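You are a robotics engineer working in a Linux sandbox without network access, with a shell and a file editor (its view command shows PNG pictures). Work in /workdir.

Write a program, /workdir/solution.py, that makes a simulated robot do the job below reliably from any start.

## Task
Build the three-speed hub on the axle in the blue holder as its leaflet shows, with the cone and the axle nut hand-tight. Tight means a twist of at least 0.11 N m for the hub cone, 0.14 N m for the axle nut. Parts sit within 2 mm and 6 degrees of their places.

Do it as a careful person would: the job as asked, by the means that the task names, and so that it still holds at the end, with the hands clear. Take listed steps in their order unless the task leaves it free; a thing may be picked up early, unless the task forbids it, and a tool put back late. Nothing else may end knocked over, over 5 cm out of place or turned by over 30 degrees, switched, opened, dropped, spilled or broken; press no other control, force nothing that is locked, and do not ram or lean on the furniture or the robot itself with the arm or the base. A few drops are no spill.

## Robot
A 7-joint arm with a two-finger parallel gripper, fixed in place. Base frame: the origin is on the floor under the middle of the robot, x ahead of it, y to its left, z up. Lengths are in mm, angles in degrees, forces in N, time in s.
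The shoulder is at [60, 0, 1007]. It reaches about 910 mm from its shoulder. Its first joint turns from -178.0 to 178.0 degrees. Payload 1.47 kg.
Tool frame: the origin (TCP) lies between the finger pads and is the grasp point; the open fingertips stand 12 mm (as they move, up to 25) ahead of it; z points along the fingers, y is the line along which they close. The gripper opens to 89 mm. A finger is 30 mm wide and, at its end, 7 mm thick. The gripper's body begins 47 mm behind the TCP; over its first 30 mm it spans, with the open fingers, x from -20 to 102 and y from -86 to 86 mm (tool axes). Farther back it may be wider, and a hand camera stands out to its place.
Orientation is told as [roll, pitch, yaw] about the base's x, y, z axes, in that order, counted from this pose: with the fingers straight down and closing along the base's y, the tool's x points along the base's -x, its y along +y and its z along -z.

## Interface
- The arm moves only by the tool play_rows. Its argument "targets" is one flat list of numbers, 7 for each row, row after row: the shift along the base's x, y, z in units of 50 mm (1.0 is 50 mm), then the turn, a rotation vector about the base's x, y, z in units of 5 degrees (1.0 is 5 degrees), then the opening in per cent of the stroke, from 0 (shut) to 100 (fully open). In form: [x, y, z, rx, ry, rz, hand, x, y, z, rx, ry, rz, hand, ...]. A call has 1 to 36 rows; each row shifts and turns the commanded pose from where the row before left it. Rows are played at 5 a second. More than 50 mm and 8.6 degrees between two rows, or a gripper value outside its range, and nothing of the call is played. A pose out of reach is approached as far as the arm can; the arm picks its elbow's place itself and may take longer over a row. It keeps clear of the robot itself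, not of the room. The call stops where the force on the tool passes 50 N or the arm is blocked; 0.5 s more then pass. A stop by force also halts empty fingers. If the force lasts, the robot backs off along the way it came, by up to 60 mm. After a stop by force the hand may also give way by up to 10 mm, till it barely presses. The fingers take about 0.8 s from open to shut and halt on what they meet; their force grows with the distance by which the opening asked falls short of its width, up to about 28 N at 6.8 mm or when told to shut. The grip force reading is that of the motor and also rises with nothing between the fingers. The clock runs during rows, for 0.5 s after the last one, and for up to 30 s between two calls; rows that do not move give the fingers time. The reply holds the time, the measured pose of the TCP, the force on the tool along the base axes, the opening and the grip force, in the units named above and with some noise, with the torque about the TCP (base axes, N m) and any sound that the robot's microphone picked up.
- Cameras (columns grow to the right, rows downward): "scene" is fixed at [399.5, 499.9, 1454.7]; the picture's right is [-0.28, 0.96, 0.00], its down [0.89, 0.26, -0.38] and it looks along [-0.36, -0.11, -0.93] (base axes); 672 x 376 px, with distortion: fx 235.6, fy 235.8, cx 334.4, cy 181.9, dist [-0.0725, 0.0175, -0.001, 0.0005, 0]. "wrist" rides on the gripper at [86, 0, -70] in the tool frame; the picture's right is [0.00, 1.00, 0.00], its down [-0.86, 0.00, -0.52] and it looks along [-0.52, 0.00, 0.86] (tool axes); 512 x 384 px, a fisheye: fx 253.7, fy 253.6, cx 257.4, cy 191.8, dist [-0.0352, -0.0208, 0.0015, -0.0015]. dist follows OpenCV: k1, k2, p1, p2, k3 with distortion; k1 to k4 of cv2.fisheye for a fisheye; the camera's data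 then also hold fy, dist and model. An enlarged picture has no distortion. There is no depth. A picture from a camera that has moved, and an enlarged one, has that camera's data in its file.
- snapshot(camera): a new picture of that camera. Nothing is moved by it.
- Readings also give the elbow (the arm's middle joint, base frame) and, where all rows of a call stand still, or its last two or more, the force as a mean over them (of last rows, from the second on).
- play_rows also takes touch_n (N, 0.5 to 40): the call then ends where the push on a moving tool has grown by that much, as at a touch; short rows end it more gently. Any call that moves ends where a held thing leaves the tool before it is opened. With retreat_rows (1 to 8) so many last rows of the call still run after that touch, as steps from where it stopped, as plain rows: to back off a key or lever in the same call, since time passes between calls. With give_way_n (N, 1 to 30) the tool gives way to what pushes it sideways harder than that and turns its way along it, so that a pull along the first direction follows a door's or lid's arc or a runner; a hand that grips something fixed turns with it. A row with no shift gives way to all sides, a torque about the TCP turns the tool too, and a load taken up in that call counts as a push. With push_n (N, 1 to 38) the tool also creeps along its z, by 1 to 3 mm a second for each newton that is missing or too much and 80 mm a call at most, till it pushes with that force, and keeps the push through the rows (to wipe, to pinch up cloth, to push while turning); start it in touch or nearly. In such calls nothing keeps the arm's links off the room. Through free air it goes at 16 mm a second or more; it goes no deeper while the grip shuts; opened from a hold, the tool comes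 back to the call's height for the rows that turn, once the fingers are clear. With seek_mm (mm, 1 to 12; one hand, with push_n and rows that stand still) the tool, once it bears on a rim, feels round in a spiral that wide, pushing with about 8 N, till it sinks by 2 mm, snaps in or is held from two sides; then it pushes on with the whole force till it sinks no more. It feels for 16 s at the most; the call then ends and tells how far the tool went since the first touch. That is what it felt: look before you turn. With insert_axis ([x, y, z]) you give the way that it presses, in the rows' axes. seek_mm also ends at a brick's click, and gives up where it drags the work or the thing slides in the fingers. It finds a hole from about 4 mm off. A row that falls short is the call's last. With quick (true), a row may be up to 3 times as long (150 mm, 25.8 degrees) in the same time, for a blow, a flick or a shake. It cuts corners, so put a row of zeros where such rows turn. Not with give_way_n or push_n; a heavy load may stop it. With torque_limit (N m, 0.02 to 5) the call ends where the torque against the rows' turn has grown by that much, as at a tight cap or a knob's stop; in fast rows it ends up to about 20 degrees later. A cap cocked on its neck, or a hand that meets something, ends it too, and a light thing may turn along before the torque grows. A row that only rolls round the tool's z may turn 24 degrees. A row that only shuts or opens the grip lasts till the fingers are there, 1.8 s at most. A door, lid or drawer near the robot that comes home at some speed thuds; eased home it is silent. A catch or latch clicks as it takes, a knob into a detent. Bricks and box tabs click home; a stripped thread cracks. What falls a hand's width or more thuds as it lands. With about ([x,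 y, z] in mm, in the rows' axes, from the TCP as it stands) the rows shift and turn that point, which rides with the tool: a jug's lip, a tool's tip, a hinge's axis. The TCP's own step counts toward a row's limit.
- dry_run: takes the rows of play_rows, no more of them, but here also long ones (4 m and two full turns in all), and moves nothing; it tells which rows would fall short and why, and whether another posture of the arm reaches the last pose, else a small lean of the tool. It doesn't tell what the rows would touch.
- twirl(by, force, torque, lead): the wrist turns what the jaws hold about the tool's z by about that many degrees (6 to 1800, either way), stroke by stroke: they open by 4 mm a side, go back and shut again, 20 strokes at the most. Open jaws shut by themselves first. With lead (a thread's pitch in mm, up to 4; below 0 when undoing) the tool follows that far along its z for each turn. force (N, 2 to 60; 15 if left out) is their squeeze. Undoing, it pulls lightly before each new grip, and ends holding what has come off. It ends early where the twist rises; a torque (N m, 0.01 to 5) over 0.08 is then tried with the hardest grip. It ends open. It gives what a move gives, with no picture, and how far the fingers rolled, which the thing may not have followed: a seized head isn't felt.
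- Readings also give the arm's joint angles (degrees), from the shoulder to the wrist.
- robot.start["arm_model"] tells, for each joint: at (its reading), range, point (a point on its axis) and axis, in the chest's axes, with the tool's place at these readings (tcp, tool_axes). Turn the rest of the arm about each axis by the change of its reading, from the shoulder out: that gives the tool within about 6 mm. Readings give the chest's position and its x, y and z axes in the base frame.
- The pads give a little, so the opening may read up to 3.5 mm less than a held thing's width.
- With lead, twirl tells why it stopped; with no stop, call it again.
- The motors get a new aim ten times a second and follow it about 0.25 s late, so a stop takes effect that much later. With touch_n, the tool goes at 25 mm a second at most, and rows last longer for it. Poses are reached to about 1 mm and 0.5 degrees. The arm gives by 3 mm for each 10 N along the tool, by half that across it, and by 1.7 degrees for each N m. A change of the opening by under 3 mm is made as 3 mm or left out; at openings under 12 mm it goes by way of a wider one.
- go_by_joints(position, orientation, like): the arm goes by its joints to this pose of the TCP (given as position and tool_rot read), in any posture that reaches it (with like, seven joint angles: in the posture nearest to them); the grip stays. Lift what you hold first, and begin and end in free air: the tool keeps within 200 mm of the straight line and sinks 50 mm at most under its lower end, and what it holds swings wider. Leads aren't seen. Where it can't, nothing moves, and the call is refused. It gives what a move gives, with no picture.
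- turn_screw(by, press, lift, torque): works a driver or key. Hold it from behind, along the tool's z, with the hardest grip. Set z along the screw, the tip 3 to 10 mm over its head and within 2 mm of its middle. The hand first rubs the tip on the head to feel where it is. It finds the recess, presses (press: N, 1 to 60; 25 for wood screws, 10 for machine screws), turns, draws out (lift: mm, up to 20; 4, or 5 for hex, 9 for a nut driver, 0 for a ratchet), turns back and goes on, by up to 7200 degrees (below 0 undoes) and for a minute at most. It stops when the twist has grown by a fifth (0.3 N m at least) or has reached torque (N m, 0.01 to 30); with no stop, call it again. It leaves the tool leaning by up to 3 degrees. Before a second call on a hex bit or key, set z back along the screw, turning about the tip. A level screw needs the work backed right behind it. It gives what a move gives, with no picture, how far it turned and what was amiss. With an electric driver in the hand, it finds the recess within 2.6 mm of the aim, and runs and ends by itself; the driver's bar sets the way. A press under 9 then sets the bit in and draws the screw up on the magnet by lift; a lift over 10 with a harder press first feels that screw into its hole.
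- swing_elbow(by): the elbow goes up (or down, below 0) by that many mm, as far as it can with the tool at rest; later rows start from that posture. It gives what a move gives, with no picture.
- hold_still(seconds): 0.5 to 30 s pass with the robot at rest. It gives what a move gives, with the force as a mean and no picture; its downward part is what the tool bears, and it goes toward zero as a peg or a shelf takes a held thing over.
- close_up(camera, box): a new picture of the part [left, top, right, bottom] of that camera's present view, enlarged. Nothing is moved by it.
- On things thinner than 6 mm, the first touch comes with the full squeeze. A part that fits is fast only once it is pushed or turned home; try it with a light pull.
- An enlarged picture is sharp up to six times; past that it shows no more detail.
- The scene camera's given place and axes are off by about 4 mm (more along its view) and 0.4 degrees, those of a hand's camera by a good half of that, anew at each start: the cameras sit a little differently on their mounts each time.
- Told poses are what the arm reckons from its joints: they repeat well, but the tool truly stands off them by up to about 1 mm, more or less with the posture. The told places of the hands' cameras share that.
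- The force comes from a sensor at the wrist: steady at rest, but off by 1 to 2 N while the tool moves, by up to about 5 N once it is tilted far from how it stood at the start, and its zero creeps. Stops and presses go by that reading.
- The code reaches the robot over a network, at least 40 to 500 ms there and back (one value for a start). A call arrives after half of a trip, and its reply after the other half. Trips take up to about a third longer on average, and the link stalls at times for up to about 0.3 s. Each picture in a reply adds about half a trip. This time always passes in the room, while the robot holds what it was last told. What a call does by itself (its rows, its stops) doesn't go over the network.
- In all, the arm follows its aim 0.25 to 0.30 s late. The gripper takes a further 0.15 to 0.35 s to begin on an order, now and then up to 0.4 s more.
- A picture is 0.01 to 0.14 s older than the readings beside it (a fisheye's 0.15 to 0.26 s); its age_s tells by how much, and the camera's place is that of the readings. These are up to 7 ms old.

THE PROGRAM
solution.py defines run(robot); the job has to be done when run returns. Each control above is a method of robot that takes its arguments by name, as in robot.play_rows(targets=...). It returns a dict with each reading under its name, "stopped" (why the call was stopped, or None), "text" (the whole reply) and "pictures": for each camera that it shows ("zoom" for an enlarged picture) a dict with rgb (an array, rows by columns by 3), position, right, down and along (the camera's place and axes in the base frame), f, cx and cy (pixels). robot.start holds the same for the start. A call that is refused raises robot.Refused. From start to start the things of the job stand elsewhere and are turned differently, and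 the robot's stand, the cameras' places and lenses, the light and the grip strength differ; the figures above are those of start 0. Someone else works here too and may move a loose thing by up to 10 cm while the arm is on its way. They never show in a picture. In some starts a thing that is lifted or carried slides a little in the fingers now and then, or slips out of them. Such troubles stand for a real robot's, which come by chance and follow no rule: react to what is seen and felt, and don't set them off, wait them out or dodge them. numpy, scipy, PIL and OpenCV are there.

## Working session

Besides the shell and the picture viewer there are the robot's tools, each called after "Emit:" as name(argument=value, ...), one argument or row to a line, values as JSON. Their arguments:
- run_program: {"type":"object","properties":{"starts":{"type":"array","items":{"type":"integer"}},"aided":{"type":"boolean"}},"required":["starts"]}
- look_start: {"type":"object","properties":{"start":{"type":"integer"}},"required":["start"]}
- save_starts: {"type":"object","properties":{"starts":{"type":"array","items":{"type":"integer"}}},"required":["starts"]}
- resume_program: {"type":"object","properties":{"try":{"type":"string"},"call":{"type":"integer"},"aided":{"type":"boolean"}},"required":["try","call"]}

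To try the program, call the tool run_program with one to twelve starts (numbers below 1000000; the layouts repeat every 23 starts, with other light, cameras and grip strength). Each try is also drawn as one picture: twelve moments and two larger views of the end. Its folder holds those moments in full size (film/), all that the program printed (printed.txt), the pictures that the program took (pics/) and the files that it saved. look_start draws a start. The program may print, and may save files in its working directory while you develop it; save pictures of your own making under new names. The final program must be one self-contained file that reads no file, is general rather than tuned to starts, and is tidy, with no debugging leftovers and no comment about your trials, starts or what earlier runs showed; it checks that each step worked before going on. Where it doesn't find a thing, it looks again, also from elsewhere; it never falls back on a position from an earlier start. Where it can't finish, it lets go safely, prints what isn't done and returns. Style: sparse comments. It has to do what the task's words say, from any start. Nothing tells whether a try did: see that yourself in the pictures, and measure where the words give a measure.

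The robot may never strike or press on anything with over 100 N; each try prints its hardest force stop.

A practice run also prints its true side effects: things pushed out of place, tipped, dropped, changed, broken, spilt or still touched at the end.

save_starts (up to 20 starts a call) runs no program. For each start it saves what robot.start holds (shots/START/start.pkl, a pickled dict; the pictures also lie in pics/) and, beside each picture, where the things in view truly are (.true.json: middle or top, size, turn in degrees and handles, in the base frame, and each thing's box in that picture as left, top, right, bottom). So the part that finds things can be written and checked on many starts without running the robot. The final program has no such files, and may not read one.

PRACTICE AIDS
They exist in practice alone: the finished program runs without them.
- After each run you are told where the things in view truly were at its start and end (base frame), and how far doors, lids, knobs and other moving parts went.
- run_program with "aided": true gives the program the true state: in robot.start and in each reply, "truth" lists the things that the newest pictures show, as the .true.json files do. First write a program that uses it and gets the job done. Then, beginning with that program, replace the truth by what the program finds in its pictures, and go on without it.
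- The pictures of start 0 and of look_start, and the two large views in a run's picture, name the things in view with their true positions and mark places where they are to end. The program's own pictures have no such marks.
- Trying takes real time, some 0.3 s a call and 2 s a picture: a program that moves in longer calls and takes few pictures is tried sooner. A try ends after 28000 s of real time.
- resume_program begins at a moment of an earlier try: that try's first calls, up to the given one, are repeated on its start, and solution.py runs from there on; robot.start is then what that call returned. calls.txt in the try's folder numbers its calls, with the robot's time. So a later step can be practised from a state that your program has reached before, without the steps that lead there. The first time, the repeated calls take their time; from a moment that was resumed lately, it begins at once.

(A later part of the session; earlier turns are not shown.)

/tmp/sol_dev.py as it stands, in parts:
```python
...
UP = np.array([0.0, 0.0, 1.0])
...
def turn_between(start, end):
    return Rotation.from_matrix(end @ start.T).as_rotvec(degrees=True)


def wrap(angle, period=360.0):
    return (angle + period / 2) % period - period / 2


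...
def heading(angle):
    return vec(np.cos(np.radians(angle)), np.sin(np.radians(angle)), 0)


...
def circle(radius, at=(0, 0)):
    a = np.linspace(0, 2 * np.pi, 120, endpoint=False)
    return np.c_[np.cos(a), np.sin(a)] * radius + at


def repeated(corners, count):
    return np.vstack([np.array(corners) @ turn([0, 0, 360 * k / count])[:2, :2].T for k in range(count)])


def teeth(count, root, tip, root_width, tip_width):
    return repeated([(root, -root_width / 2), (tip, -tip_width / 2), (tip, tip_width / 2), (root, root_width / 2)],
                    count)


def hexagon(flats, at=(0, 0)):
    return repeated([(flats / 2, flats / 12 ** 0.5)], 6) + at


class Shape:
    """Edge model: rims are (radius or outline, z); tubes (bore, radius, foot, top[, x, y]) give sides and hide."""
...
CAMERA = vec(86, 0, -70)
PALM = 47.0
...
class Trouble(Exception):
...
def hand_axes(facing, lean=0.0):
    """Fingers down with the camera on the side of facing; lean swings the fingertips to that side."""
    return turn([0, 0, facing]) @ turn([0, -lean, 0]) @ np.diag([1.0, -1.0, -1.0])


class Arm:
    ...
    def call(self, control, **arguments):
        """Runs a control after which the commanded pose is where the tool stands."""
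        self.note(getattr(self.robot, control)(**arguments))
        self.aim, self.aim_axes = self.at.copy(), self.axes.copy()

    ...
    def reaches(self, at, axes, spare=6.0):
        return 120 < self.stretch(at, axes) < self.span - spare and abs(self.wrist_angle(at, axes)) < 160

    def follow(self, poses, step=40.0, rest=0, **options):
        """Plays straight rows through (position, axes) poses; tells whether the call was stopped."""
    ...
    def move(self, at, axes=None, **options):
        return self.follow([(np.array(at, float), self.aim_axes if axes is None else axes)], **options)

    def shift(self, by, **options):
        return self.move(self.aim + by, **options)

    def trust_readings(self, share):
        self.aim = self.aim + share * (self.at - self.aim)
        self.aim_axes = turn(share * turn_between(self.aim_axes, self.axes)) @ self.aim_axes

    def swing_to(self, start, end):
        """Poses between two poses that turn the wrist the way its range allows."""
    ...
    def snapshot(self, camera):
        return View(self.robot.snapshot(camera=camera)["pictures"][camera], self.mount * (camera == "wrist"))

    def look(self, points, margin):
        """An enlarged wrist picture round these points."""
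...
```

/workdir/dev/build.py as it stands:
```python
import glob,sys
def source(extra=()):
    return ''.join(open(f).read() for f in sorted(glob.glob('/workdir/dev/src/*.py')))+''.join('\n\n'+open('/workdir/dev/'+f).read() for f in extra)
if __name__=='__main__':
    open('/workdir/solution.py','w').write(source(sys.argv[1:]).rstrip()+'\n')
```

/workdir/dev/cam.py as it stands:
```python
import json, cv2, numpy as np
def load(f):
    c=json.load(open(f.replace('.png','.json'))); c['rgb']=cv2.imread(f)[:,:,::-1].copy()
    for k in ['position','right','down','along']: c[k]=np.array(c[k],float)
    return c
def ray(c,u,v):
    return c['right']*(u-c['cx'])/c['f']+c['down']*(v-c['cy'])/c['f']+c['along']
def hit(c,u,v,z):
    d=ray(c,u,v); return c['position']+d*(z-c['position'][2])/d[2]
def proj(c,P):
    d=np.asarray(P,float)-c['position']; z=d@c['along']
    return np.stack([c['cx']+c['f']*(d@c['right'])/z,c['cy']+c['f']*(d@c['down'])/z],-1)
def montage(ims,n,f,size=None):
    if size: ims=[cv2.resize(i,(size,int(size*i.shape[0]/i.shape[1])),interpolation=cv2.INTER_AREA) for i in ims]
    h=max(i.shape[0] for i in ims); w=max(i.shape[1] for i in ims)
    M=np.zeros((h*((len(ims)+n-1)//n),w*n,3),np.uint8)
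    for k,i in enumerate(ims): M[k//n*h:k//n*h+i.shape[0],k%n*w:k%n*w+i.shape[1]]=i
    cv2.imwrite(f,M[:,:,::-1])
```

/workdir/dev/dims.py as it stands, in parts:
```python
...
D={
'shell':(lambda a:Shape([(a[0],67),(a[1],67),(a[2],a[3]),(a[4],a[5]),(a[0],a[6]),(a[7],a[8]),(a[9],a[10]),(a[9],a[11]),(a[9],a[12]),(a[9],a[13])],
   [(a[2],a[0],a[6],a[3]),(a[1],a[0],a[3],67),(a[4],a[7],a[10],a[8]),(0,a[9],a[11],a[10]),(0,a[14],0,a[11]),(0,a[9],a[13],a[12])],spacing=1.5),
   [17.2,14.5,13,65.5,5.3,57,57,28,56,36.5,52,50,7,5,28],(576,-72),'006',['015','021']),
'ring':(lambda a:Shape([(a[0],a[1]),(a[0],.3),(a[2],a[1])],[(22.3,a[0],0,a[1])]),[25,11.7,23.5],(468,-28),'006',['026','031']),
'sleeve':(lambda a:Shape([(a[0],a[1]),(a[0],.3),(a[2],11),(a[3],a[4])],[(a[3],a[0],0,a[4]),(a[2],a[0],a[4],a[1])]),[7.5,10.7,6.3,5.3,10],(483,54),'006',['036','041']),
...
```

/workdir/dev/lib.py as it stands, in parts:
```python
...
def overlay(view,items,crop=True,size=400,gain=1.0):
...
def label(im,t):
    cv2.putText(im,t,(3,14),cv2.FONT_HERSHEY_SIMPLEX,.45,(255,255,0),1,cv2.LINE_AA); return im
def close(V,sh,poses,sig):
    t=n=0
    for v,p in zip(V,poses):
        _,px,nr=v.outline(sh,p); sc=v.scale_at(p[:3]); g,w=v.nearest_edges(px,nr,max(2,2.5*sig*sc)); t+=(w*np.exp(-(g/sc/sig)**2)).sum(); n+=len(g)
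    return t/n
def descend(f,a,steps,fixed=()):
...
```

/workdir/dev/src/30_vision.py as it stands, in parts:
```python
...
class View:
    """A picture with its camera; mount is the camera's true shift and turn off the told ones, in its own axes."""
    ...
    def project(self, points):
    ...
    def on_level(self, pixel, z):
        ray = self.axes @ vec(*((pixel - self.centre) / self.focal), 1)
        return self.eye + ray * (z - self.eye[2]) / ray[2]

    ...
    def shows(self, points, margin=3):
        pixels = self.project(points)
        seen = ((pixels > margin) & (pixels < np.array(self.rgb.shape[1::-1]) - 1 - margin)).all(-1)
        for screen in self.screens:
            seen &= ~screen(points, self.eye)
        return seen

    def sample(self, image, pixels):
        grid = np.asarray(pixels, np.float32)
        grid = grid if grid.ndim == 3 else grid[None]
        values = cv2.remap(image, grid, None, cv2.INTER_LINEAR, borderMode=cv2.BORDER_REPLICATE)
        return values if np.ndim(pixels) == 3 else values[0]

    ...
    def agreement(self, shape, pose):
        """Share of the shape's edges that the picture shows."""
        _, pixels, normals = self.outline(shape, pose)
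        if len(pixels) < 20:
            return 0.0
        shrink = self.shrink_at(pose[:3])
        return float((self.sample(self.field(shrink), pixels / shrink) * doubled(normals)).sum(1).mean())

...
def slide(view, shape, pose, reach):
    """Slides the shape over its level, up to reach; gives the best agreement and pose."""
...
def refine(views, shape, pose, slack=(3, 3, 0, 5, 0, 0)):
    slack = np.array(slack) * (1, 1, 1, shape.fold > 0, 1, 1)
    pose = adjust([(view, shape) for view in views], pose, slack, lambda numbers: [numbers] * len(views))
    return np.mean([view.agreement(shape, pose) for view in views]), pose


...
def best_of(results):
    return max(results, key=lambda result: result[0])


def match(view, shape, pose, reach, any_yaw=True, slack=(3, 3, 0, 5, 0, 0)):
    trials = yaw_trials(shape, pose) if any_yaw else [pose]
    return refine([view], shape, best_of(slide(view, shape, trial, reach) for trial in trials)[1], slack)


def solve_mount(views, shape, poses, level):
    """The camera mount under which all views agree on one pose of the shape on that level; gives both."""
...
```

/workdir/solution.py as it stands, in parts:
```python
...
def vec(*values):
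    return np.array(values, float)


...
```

View /tmp/a.png

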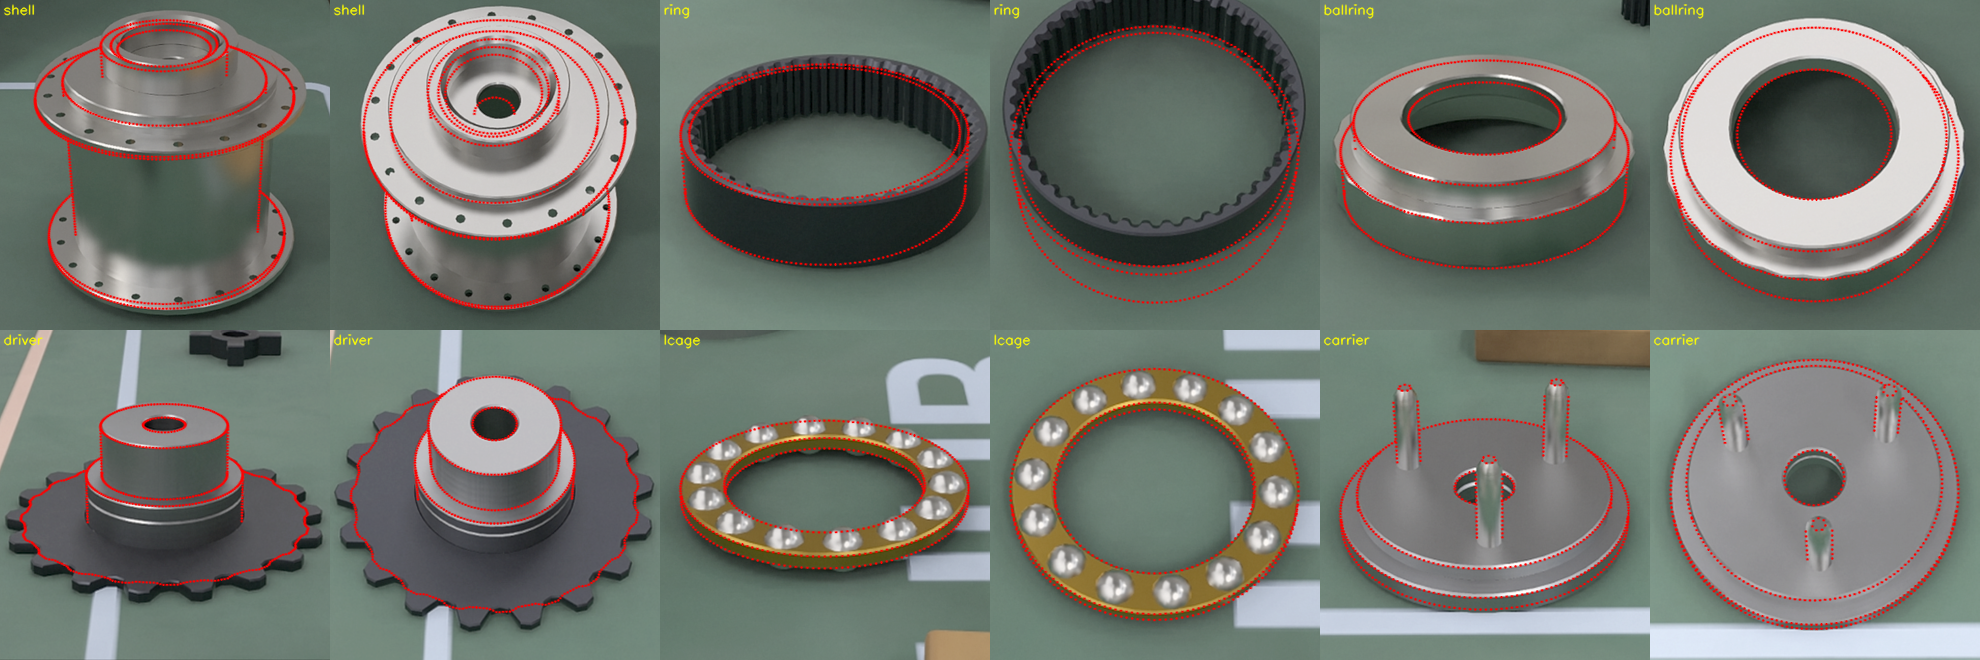

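```bash
cd /workdir/dev; python3 - <<'E'
s=open('dims2.py').read()
s=s[:s.index('ims=[]')]+'''
ims=[]
M=vec(-.9,-1.8,-.5,-.05,-.17,-.03)
for n in list(D)[int(sys.argv[1])::2]:
    f,a0,xy,run,ids=D[n]; a=np.array(a0,float); sh=f(a)
    V=[View(load(f'../runs/{run}_start6/pics/{i}_zoom.png'),M) for i in ids]
    P=[match(v,sh,vec(*xy,740+(run=='007'),0,0,0),9)[1] for v in V]
    for sig,st in [(.5,[.4,.2]),(.5,[.2]),(.3,[.2,.1]),(.3,[.1]),(.2,[.1,.04]),(.2,[.04])]:
        a,b=descend(lambda a:close(V,f(a),P,sig)-.004*((a-a0)**2).sum(),a,st); sh=f(a)
        P=[refine([v],sh,p)[1] for v,p in zip(V,P)]
    print(n,a,round(b,2),(P[0]-P[1])[:2],P[1][:2]-xy); ims+=[label(overlay(v,[(sh,p)],size=330,gain=1.4),n) for v,p in zip(V,P) if n in('shell','driver','carrier','ring','ballring','cover')]
montage(ims,6,f'/tmp/a{sys.argv[1]}.png')
'''
open('dims2.py','w').write(s)
E
python3 dims2.py 0 & python3 dims2.py 1; wait; python3 -c "
import cv2,numpy as np
cv2.imwrite('/tmp/a.png',np.vstack([cv2.imread('/tmp/a0.png'),cv2.imread('/tmp/a1.png')]))"
```

```text
ring [25.04 11.62 23.24] 0.61 [-0.19  0.38] [-1.57  0.44]
planet [5.6  7.2  2.2  0.6  9.   3.06 2.2  8.2 ] 0.81 [-0.24 -0.17] [-1.57 -0.38]
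ballring [25.36 15.   15.46 28.7   9.6 ] 0.61 [ 0.42 -0.21] [-1.54 -0.93]
driver [14.9  26.4   4.94 18.84 13.3  35.58 36.46  6.3   3.7   2.3 ] 0.43 [ 0.52 -0.39] [-1.14 -1.18]
cone [11.36 14.5   4.94  3.96 14.3 ] 0.77 [ 0.16 -0.17] [ 1.34 -2.31]
lcage [22.16  3.96 15.44  2.06] 0.78 [ 0.21 -0.21] [-1.32 -0.8 ]
thrust [10.94 21.44  5.04 19.64] 0.81 [-0.22  0.65] [-0.78 -0.24]
carrier [24.7   2.64 21.64  5.88  5.1   2.04 14.86 21.74  1.  ] 0.6 [ 0.16 -0.15] [-0.81 -0.45]
shell [17.94 14.4  12.96 66.    5.8  57.66 57.06 28.52 56.98 36.06 53.84 52.2   6.3   4.62 28.2  67.5 ] 0.59 [-1.5   0.19] [-1.59  0.6 ]
sleeve [ 7.46 10.6   5.86  5.16  9.96] 0.78 [ 0.01 -0.  ] [-1.04 -0.15]
sun [6.44 8.24 2.   0.26 9.   5.9  5.   8.26] 0.69 [ 0.65 -0.69] [-0.87 -0.86]
clutch [ 9.64 16.9   2.94  7.86  5.7   5.04  7.42] 0.64 [ 0.11 -0.48] [-0.9  -0.03]
nut [16.94  7.74  4.96] 0.73 [-0.22 -0.31] [-1.28 -0.98]
cover [20.36  3.1  10.   10.24  5.1   2.46 14.8 ] 0.75 [0.5  0.08] [-1.12 -0.42]
lock [ 9.96 20.9   5.02 19.54] 0.72 [0.07 0.7 ] [-1.36  0.25]
scage [12.46 21.96  6.9  20.68] 0.84 [-0.13  0.11] [-0.6  -0.56]
```

View /tmp/a.png

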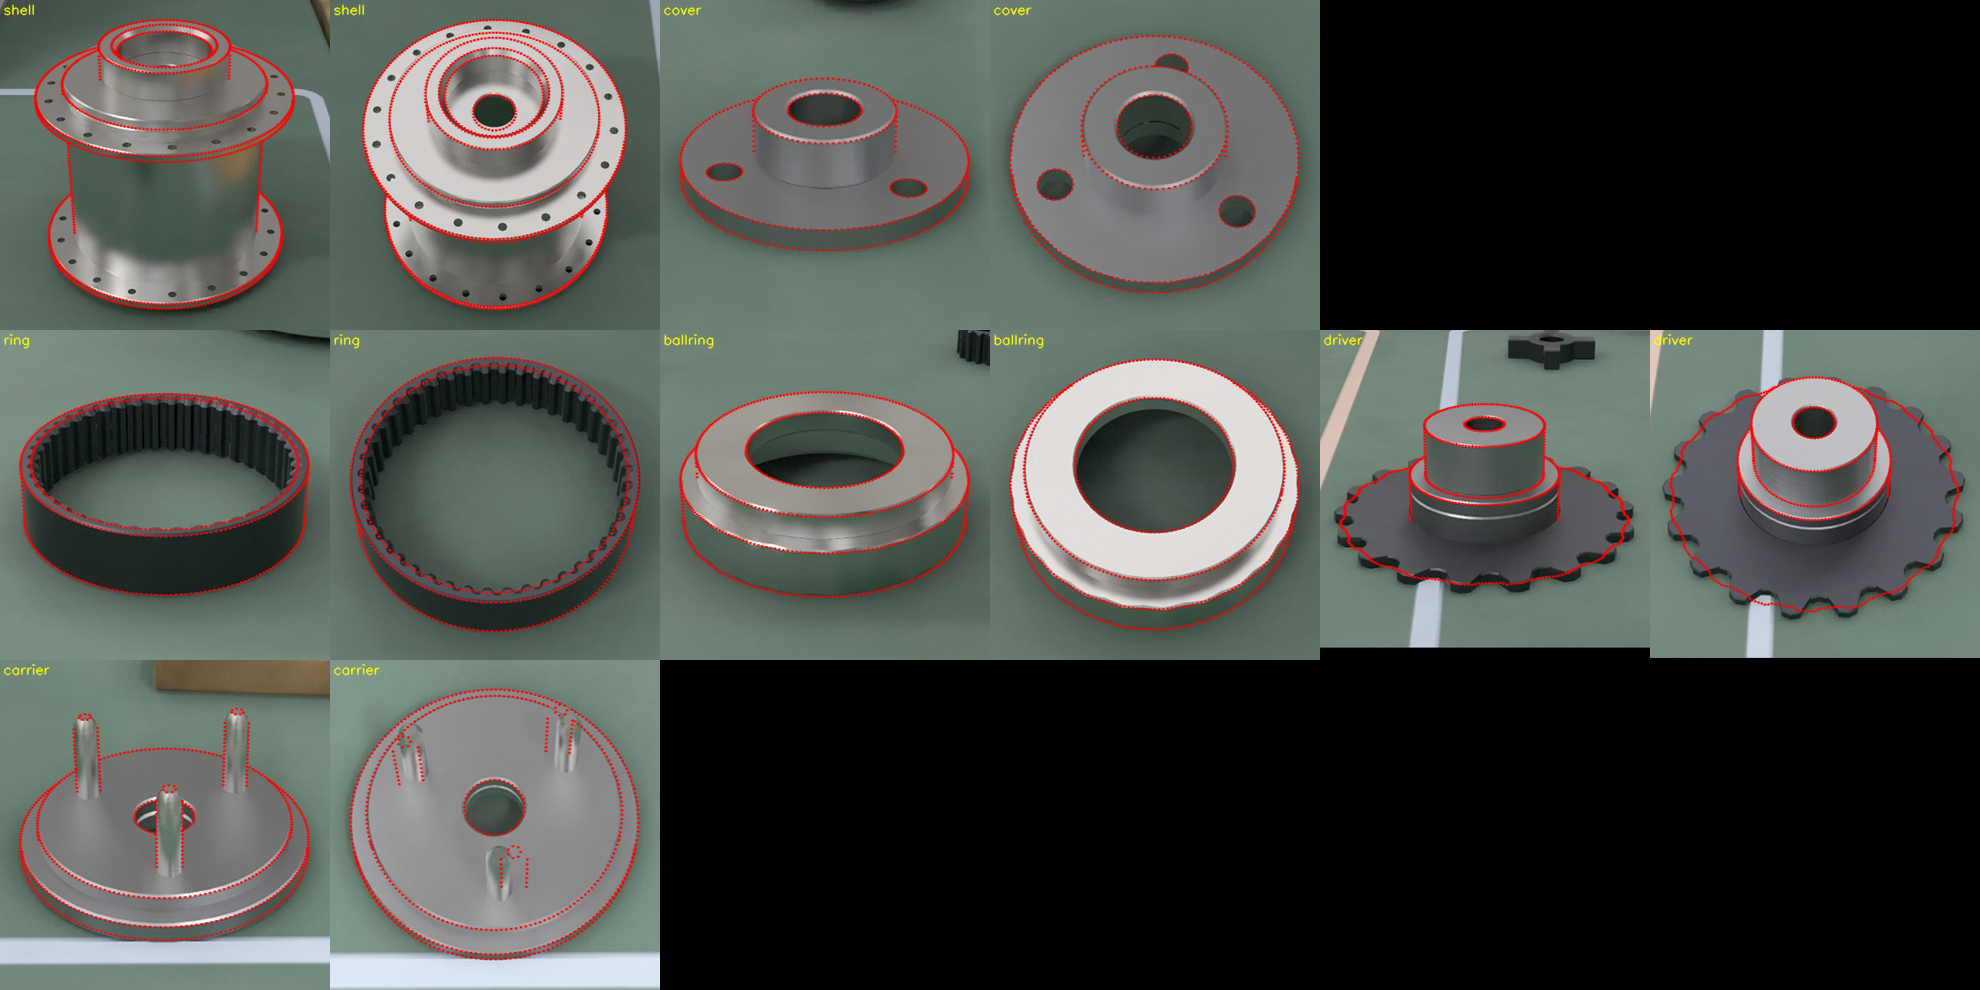

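```bash
cd /workdir/dev; cat > /tmp/d.py <<'E'
import sys; sys.path.insert(0,'/workdir/dev')
from lib import *
M=vec(-.9,-1.8,-.5,-.05,-.17,-.03)
V=[View(load(f'../runs/006_start6/pics/{i}_zoom.png'),M) for i in ['086','092']]
for n in (18,19):
    f=lambda a:Shape([(14.9,26.2),(5,26.2),(18.85,13.3),(teeth(n,*a[:4]),a[4])],[(5,14.9,13.3,26.2),(0,18.85,0,13.3)],fold=n)
    a=vec(34,37,7,3.5,2.3); P=[match(v,f(a),vec(494,493,740,0,0,0),9)[1] for v in V]
    for sig,st in [(.6,[.5,.2]),(.3,[.2,.1])]:
        a,b=descend(lambda a:close(V,f(a),P,sig),a,st); P=[refine([v],f(a),p)[1] for v,p in zip(V,P)]
    print(n,a,b)
E
python3 /tmp/d.py
cat > src/20_parts.py <<'E'
AXLE_TOP = 151.0
PINS = [14.85 * heading(120 * k)[:2] for k in range(3)]
CORNERS = np.array([(1, 1), (-1, 1), (-1, -1), (1, -1)])
CROSS = repeated([(9.1, -2.95), (16.9, -2.95), (16.9, 2.95), (9.1, 2.95), (7.7, 5.8), (5.8, 7.7)], 4)

HOLDER = Shape([(3.35, AXLE_TOP), (4.7, 149), (11, 45.8), (11, 36), (4.6, 119.5), (CORNERS * (33.9, 47.9), 7)]
               + [(hexagon(9.8)[:, ::-1] + at, 11.3) for at in CORNERS * (25, 39)],
               [(0, 4.6, 50, 119.5), (0, 4.7, 119.5, 149), (0, 3.8, 149, 150), (0, 11, 36, 45.8)], fold=2)
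AXLE_TIP = Shape([(3.35, 0), (4.7, -2)], [(0, 4.7, -22, -2), (0, 3.8, -2, -1)], spacing=0.5)

SHAPES = {
    "small ball cage": Shape([(12.45, 3.1), (6.9, 3.1), (12.45, 1.8)], [(6.9, 12.45, 1.8, 3.1)], spacing=0.5),
    "sprocket driver": Shape([(14.9, 26.2), (5, 26.2), (18.85, 13.3), (14.9, 13.3), (teeth(18, 34, 37, 7, 3.5), 2.3)],
                             [(5, 14.9, 13.3, 26.2), (0, 18.85, 2.3, 13.3), (0, 34, 1.8, 2.2)], fold=18),
    "large ball cage": Shape([(22.15, 3.95), (15.45, 3.95), (22.15, 2.05), (15.45, 2.05)], [(15.45, 22.15, 2.05, 3.95)]),
    "ball ring": Shape([(25.35, 15), (15.45, 15), (28.7, 9.6), (28.7, 0)],
                       [(15.45, 25.35, 12, 15), (22, 25.35, 9.6, 12), (22, 28.7, 0, 9.6)]),
    "clutch sleeve": Shape([(7.45, 10.6), (7.45, 0.3), (5.85, 11), (5.15, 10)],
                           [(5.15, 7.45, 0, 10), (5.85, 7.45, 10, 10.6)], spacing=0.5),
    "sliding clutch": Shape([(CROSS, 0), (CROSS, 7.85), (5.7, 7.85), (5.05, 7.4)],
                            [(5.05, 9.6, 0, 7.4)] + [(0, 2.9, 0, 7.5, *(r * heading(90 * k)[:2]))
                                                     for k in range(4) for r in (10.5, 14)], fold=4),
    "planet carrier": Shape([(24.7, 2.65), (24.7, 0), (21.65, 5.9), (5.1, 5.9)]
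                            + [(circle(r, at), z) for at in PINS for r, z in ((1, 21.75), (2.03, 5.9))],
                            [(5.1, 24.7, 0, 2.65), (5.1, 21.65, 2.65, 5.9)] + [(0, 2.03, 5.9, 20.2, *at) for at in PINS],
                            fold=3, spacing=0.6),
    "sun gear": Shape([(teeth(16, 6.45, 8, 2, 0.6), z) for z in (0, 9)] + [(5.9, 9), (5.05, 8.25)],
                      [(5.05, 7.7, 0, 8.25)], fold=16, spacing=0.4),
    "planet gear": Shape([(teeth(14, 5.6, 7.2, 2.1, 0.6), 9), (3.05, 9), (2.25, 8.2)], [(2.25, 7.1, 0, 8.2)],
                         fold=14, spacing=0.4),
    "gear ring": Shape([(25.05, 11.6), (25.05, 0.3), (23.25, 11.6)], [(22.3, 25.05, 0, 11.6)]),
    "carrier cover": Shape([(20.35, 3.1), (20.35, 0), (10, 10.3), (5.1, 10.3)] + [(circle(2.45, at), 3.1) for at in PINS],
                           [(5.1, 20.35, 0, 3.1), (5.1, 10, 3.1, 10.3)], fold=3, spacing=0.6),
    "thrust washer": Shape([(10.95, 2.3), (5.05, 2.3), (10.95, 0.4)], [(5.05, 10.95, 0.4, 2.3)], spacing=0.5),
    "hub shell": Shape([(17.9, 67.3), (14.4, 67.3), (12.95, 66), (28.5, 57), (36.2, 53.8), (36.2, 52.2), (36.2, 6.3),
                        (36.2, 4.6)],
                       [(12.95, 17.9, 57, 66), (14.4, 17.9, 66, 67.3), (0, 28.5, 53.8, 57), (0, 36.2, 52.2, 53.8),
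                        (0, 28.4, 0, 52.2), (0, 36.2, 4.6, 6.3)], spacing=1.2),
    "hub cone": Shape([(11.35, 14.5), (11.35, 4), (4.95, 14.3)], [(4.95, 11.35, 4, 14.5)], spacing=0.5),
    "lock washer": Shape([(9.95, 1.7), (5, 1.7), (9.95, 0.3)], [(5, 9.95, 0.3, 1.7)], spacing=0.5),
    "axle nut": Shape([(hexagon(16.95), 7.75), (hexagon(16.95), 0), (4.95, 7.75)], [(4.95, 8.45, 0, 7.75)],
                      fold=6, spacing=0.5),
}


E
cat > src/50_find.py <<'E'
# ---- Finding things ----

BENCH_GUESS = 740.0


def level_grid(origin, angle, along, across):
    a, b = np.meshgrid(along, across, indexing="ij")
    return origin + a[..., None] * heading(angle) + b[..., None] * heading(angle + 90)


def disc(radius):
    return cv2.getStructuringElement(cv2.MORPH_ELLIPSE, (2 * int(radius) + 1,) * 2)


def is_green(rgb):
    r, g, b = np.moveaxis(rgb + 3.0, -1, 0)
    return (g > 1.08 * r) & (g > 1.03 * b)


def blue_plates(view):
    """Rough poses of blue plates of the holder's size on a green mat, the likeliest first."""
    grid = level_grid(vec(0, 0, BENCH_GUESS + 10), 0, np.arange(-900, 1000, 3.0), np.arange(-950, 950, 3.0))
    top = view.sample(view.rgb, view.project(grid)) * view.shows(grid)[..., None]
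    r, g, b = np.moveaxis(top + 3.0, -1, 0)
    blue = cv2.morphologyEx(np.uint8((b > 1.35 * r) & (b > 1.15 * g)), cv2.MORPH_CLOSE, disc(3))
    count, labels, stats, _ = cv2.connectedComponentsWithStats(blue)
    plates = []
    for i in range(1, count):
        area = 9 * stats[i, 4]
        if not 2500 < area < 12000:
            continue
        blob = np.uint8(labels == i)
        green = is_green(top[cv2.dilate(blob, disc(10)) > cv2.dilate(blob, disc(3))]).mean()
        (x, y), (length, width), angle = cv2.minAreaRect(np.float32(grid[blob > 0][:, :2]))
        if green > 0.4:
            plates.append((green - abs(area / 6500 - 1), vec(x, y, BENCH_GUESS, angle + 90 * (length > width), 0, 0)))
    return [pose for _, pose in sorted(plates, key=lambda plate: -plate[0])]


E
cat > src/70_bench.py <<'E'
# ---- The bench ----

class Bench:
    """Knows where things are, and gets the hand about among them."""

    def __init__(self, robot):
        self.arm = Arm(robot)
        self.level = BENCH_GUESS
        self.axle = None
        self.back = 0.0

    @property
    def tip(self):
        return self.axle + AXLE_TOP * UP

    def fly(self, at, axes):
        """A straight move through free air."""
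        arm = self.arm
        for _ in range(3):
            arm.follow(arm.swing_to((arm.aim, arm.aim_axes), (at, axes)), rest=1)
            if np.linalg.norm(arm.at - at) < 3 and np.linalg.norm(turn_between(arm.axes, axes)) < 1.5:
                arm.trust_readings(0.3)
                return
        raise Trouble("the arm does not get to its aim")

    def square_up(self, direction):
        """Brings the arm into its plain posture, high over the bench and facing that way."""
        at = self.arm.shoulder + 420 * heading(direction)
        self.arm.call("go_by_joints", position=[float(at[0]), float(at[1]), float(self.level + 380)],
                      orientation=[0.0, 0.0, float(wrap(direction - 180))], like=[float(direction), 0, 0, 90, 0, 90, 0])

    def overlook(self, target, distance, radius):
        """A picture of the bench round the target, from as nearly straight above as the arm reaches."""
        facing = self.arm.outward(target)
        for slant in range(0, 60, 3):
            axes = hand_axes(facing, 16 + slant)
            eye = target + distance * (np.cos(np.radians(slant)) * UP - np.sin(np.radians(slant)) * heading(facing))
            if self.arm.reaches(eye - axes @ CAMERA, axes, 15):
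                break
        self.fly(eye - axes @ CAMERA, axes)
        return self.arm.look(target, radius)

    def holder_guesses(self):
        for picture in self.arm.robot.start["pictures"].values():
            yield from blue_plates(View(picture))[:1]
        for direction in (0, 45, 90, -45, -90, 135, -135):
            try:
                self.square_up(direction)
            except self.arm.robot.Refused:
                continue
            self.fly(self.arm.aim + 60 * heading(direction), hand_axes(direction, 35))
            for camera in ("wrist", "scene"):
                yield from blue_plates(self.arm.snapshot(camera))[:1]

    def find_holder(self):
        for guess in self.holder_guesses():
            self.square_up(self.arm.outward(guess))
            view = self.overlook(guess[:3], 400, 110)
            trials = [np.r_[view.on_level(view.project(guess[:3]), guess[2] + rise), guess[3] + twist, 0, 0]
                      for rise in range(-40, 41, 10) for twist in range(-8, 9, 2)]
            score, pose = refine([view], HOLDER, best_of(slide(view, HOLDER, trial, 45) for trial in trials)[1],
                                 (5, 5, 10, 3, 0, 0))
            log('holder', score, pose)
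            if score > 0.25:
                self.axle, self.level = pose[:3], pose[2]
                self.back = self.arm.outward(pose) + wrap(pose[3] - self.arm.outward(pose), 180)
                return
        raise Trouble("the blue holder was not found")

    def calibrate(self):
        """Finds the camera's true mount from views all round the axle, and the bench's height by touch."""
        arm, views, poses = self.arm, [], []
        outward = arm.outward(self.axle)
        for side, out, aside, up in ((-135, 0, 0, 45), (-45, 10, 35, 95), (45, 10, -35, 95), (135, 0, 0, 45), (0, 0, 0, 40)):
            facing = outward + side
            self.fly(self.tip + out * heading(facing) + aside * heading(facing + 90) + up * UP, hand_axes(facing))
            view = arm.look([self.tip, self.axle + 10 * UP], 22)
            score, pose = match(view, HOLDER, np.r_[self.axle, self.back, 0, 0], 14, False, (5, 5, 8, 3, 0.5, 0.5))
            log('cal', score, pose)
            if score > 0.25:
                views.append(view)
                poses.append(pose)
                self.axle = np.mean(poses, 0)[:3]
        if len(views) < 3:
            raise Trouble("the axle was not made out")
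        arm.move(self.tip - (PALM - 12) * UP, step=10, touch_n=4)
        if not (arm.stopped or arm.shift(-25 * UP, step=1, touch_n=3)):
            raise Trouble("the axle was not felt")
        arm.move(arm.aim, rest=1)
        self.level = arm.at[2] + PALM - AXLE_TOP
        arm.shift(90 * UP)
        arm.mount, pose = solve_mount(views, HOLDER, poses, self.level)
        self.axle, self.back = pose[:3], pose[3]
        log('mount', arm.mount, pose, [view.agreement(HOLDER, pose) for view in views])

    def at(self, back, left):
        return self.axle + back * heading(self.back) + left * heading(self.back + 90)

    def survey_spots(self):
        return ([self.at(-125, left) for left in (-210, -10, 190, 390)]
                + [self.at(80, left) for left in (390, 190, -10, -210)])


E
cat > src/05_log.py <<'E'
_LOG = []


def log(*items):
    if not _LOG:
        _LOG.append(open("log.txt", "w"))
    def show(item):
        if isinstance(item, (np.ndarray, list, tuple)):
            return "[" + " ".join(show(v) for v in item) + "]"
        return f"{item:.2f}" if isinstance(item, (float, np.floating)) else str(item)
    print(*map(show, items), file=_LOG[0], flush=True)


E
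cat > t_survey.py <<'E'
def run(robot):
    b=Bench(robot); b.find_holder(); b.calibrate()
    for s in b.survey_spots():
        b.overlook(s,390,150); log('tile',b.arm.at,b.arm.joints)
E
python3 build.py t_survey.py
```

```text
18 [33.7 38.3  8.7  3.8  2.9] 0.630250655887882
19 [34.5 35.3  6.1  3.6  2.5] 0.5291529755319324
```

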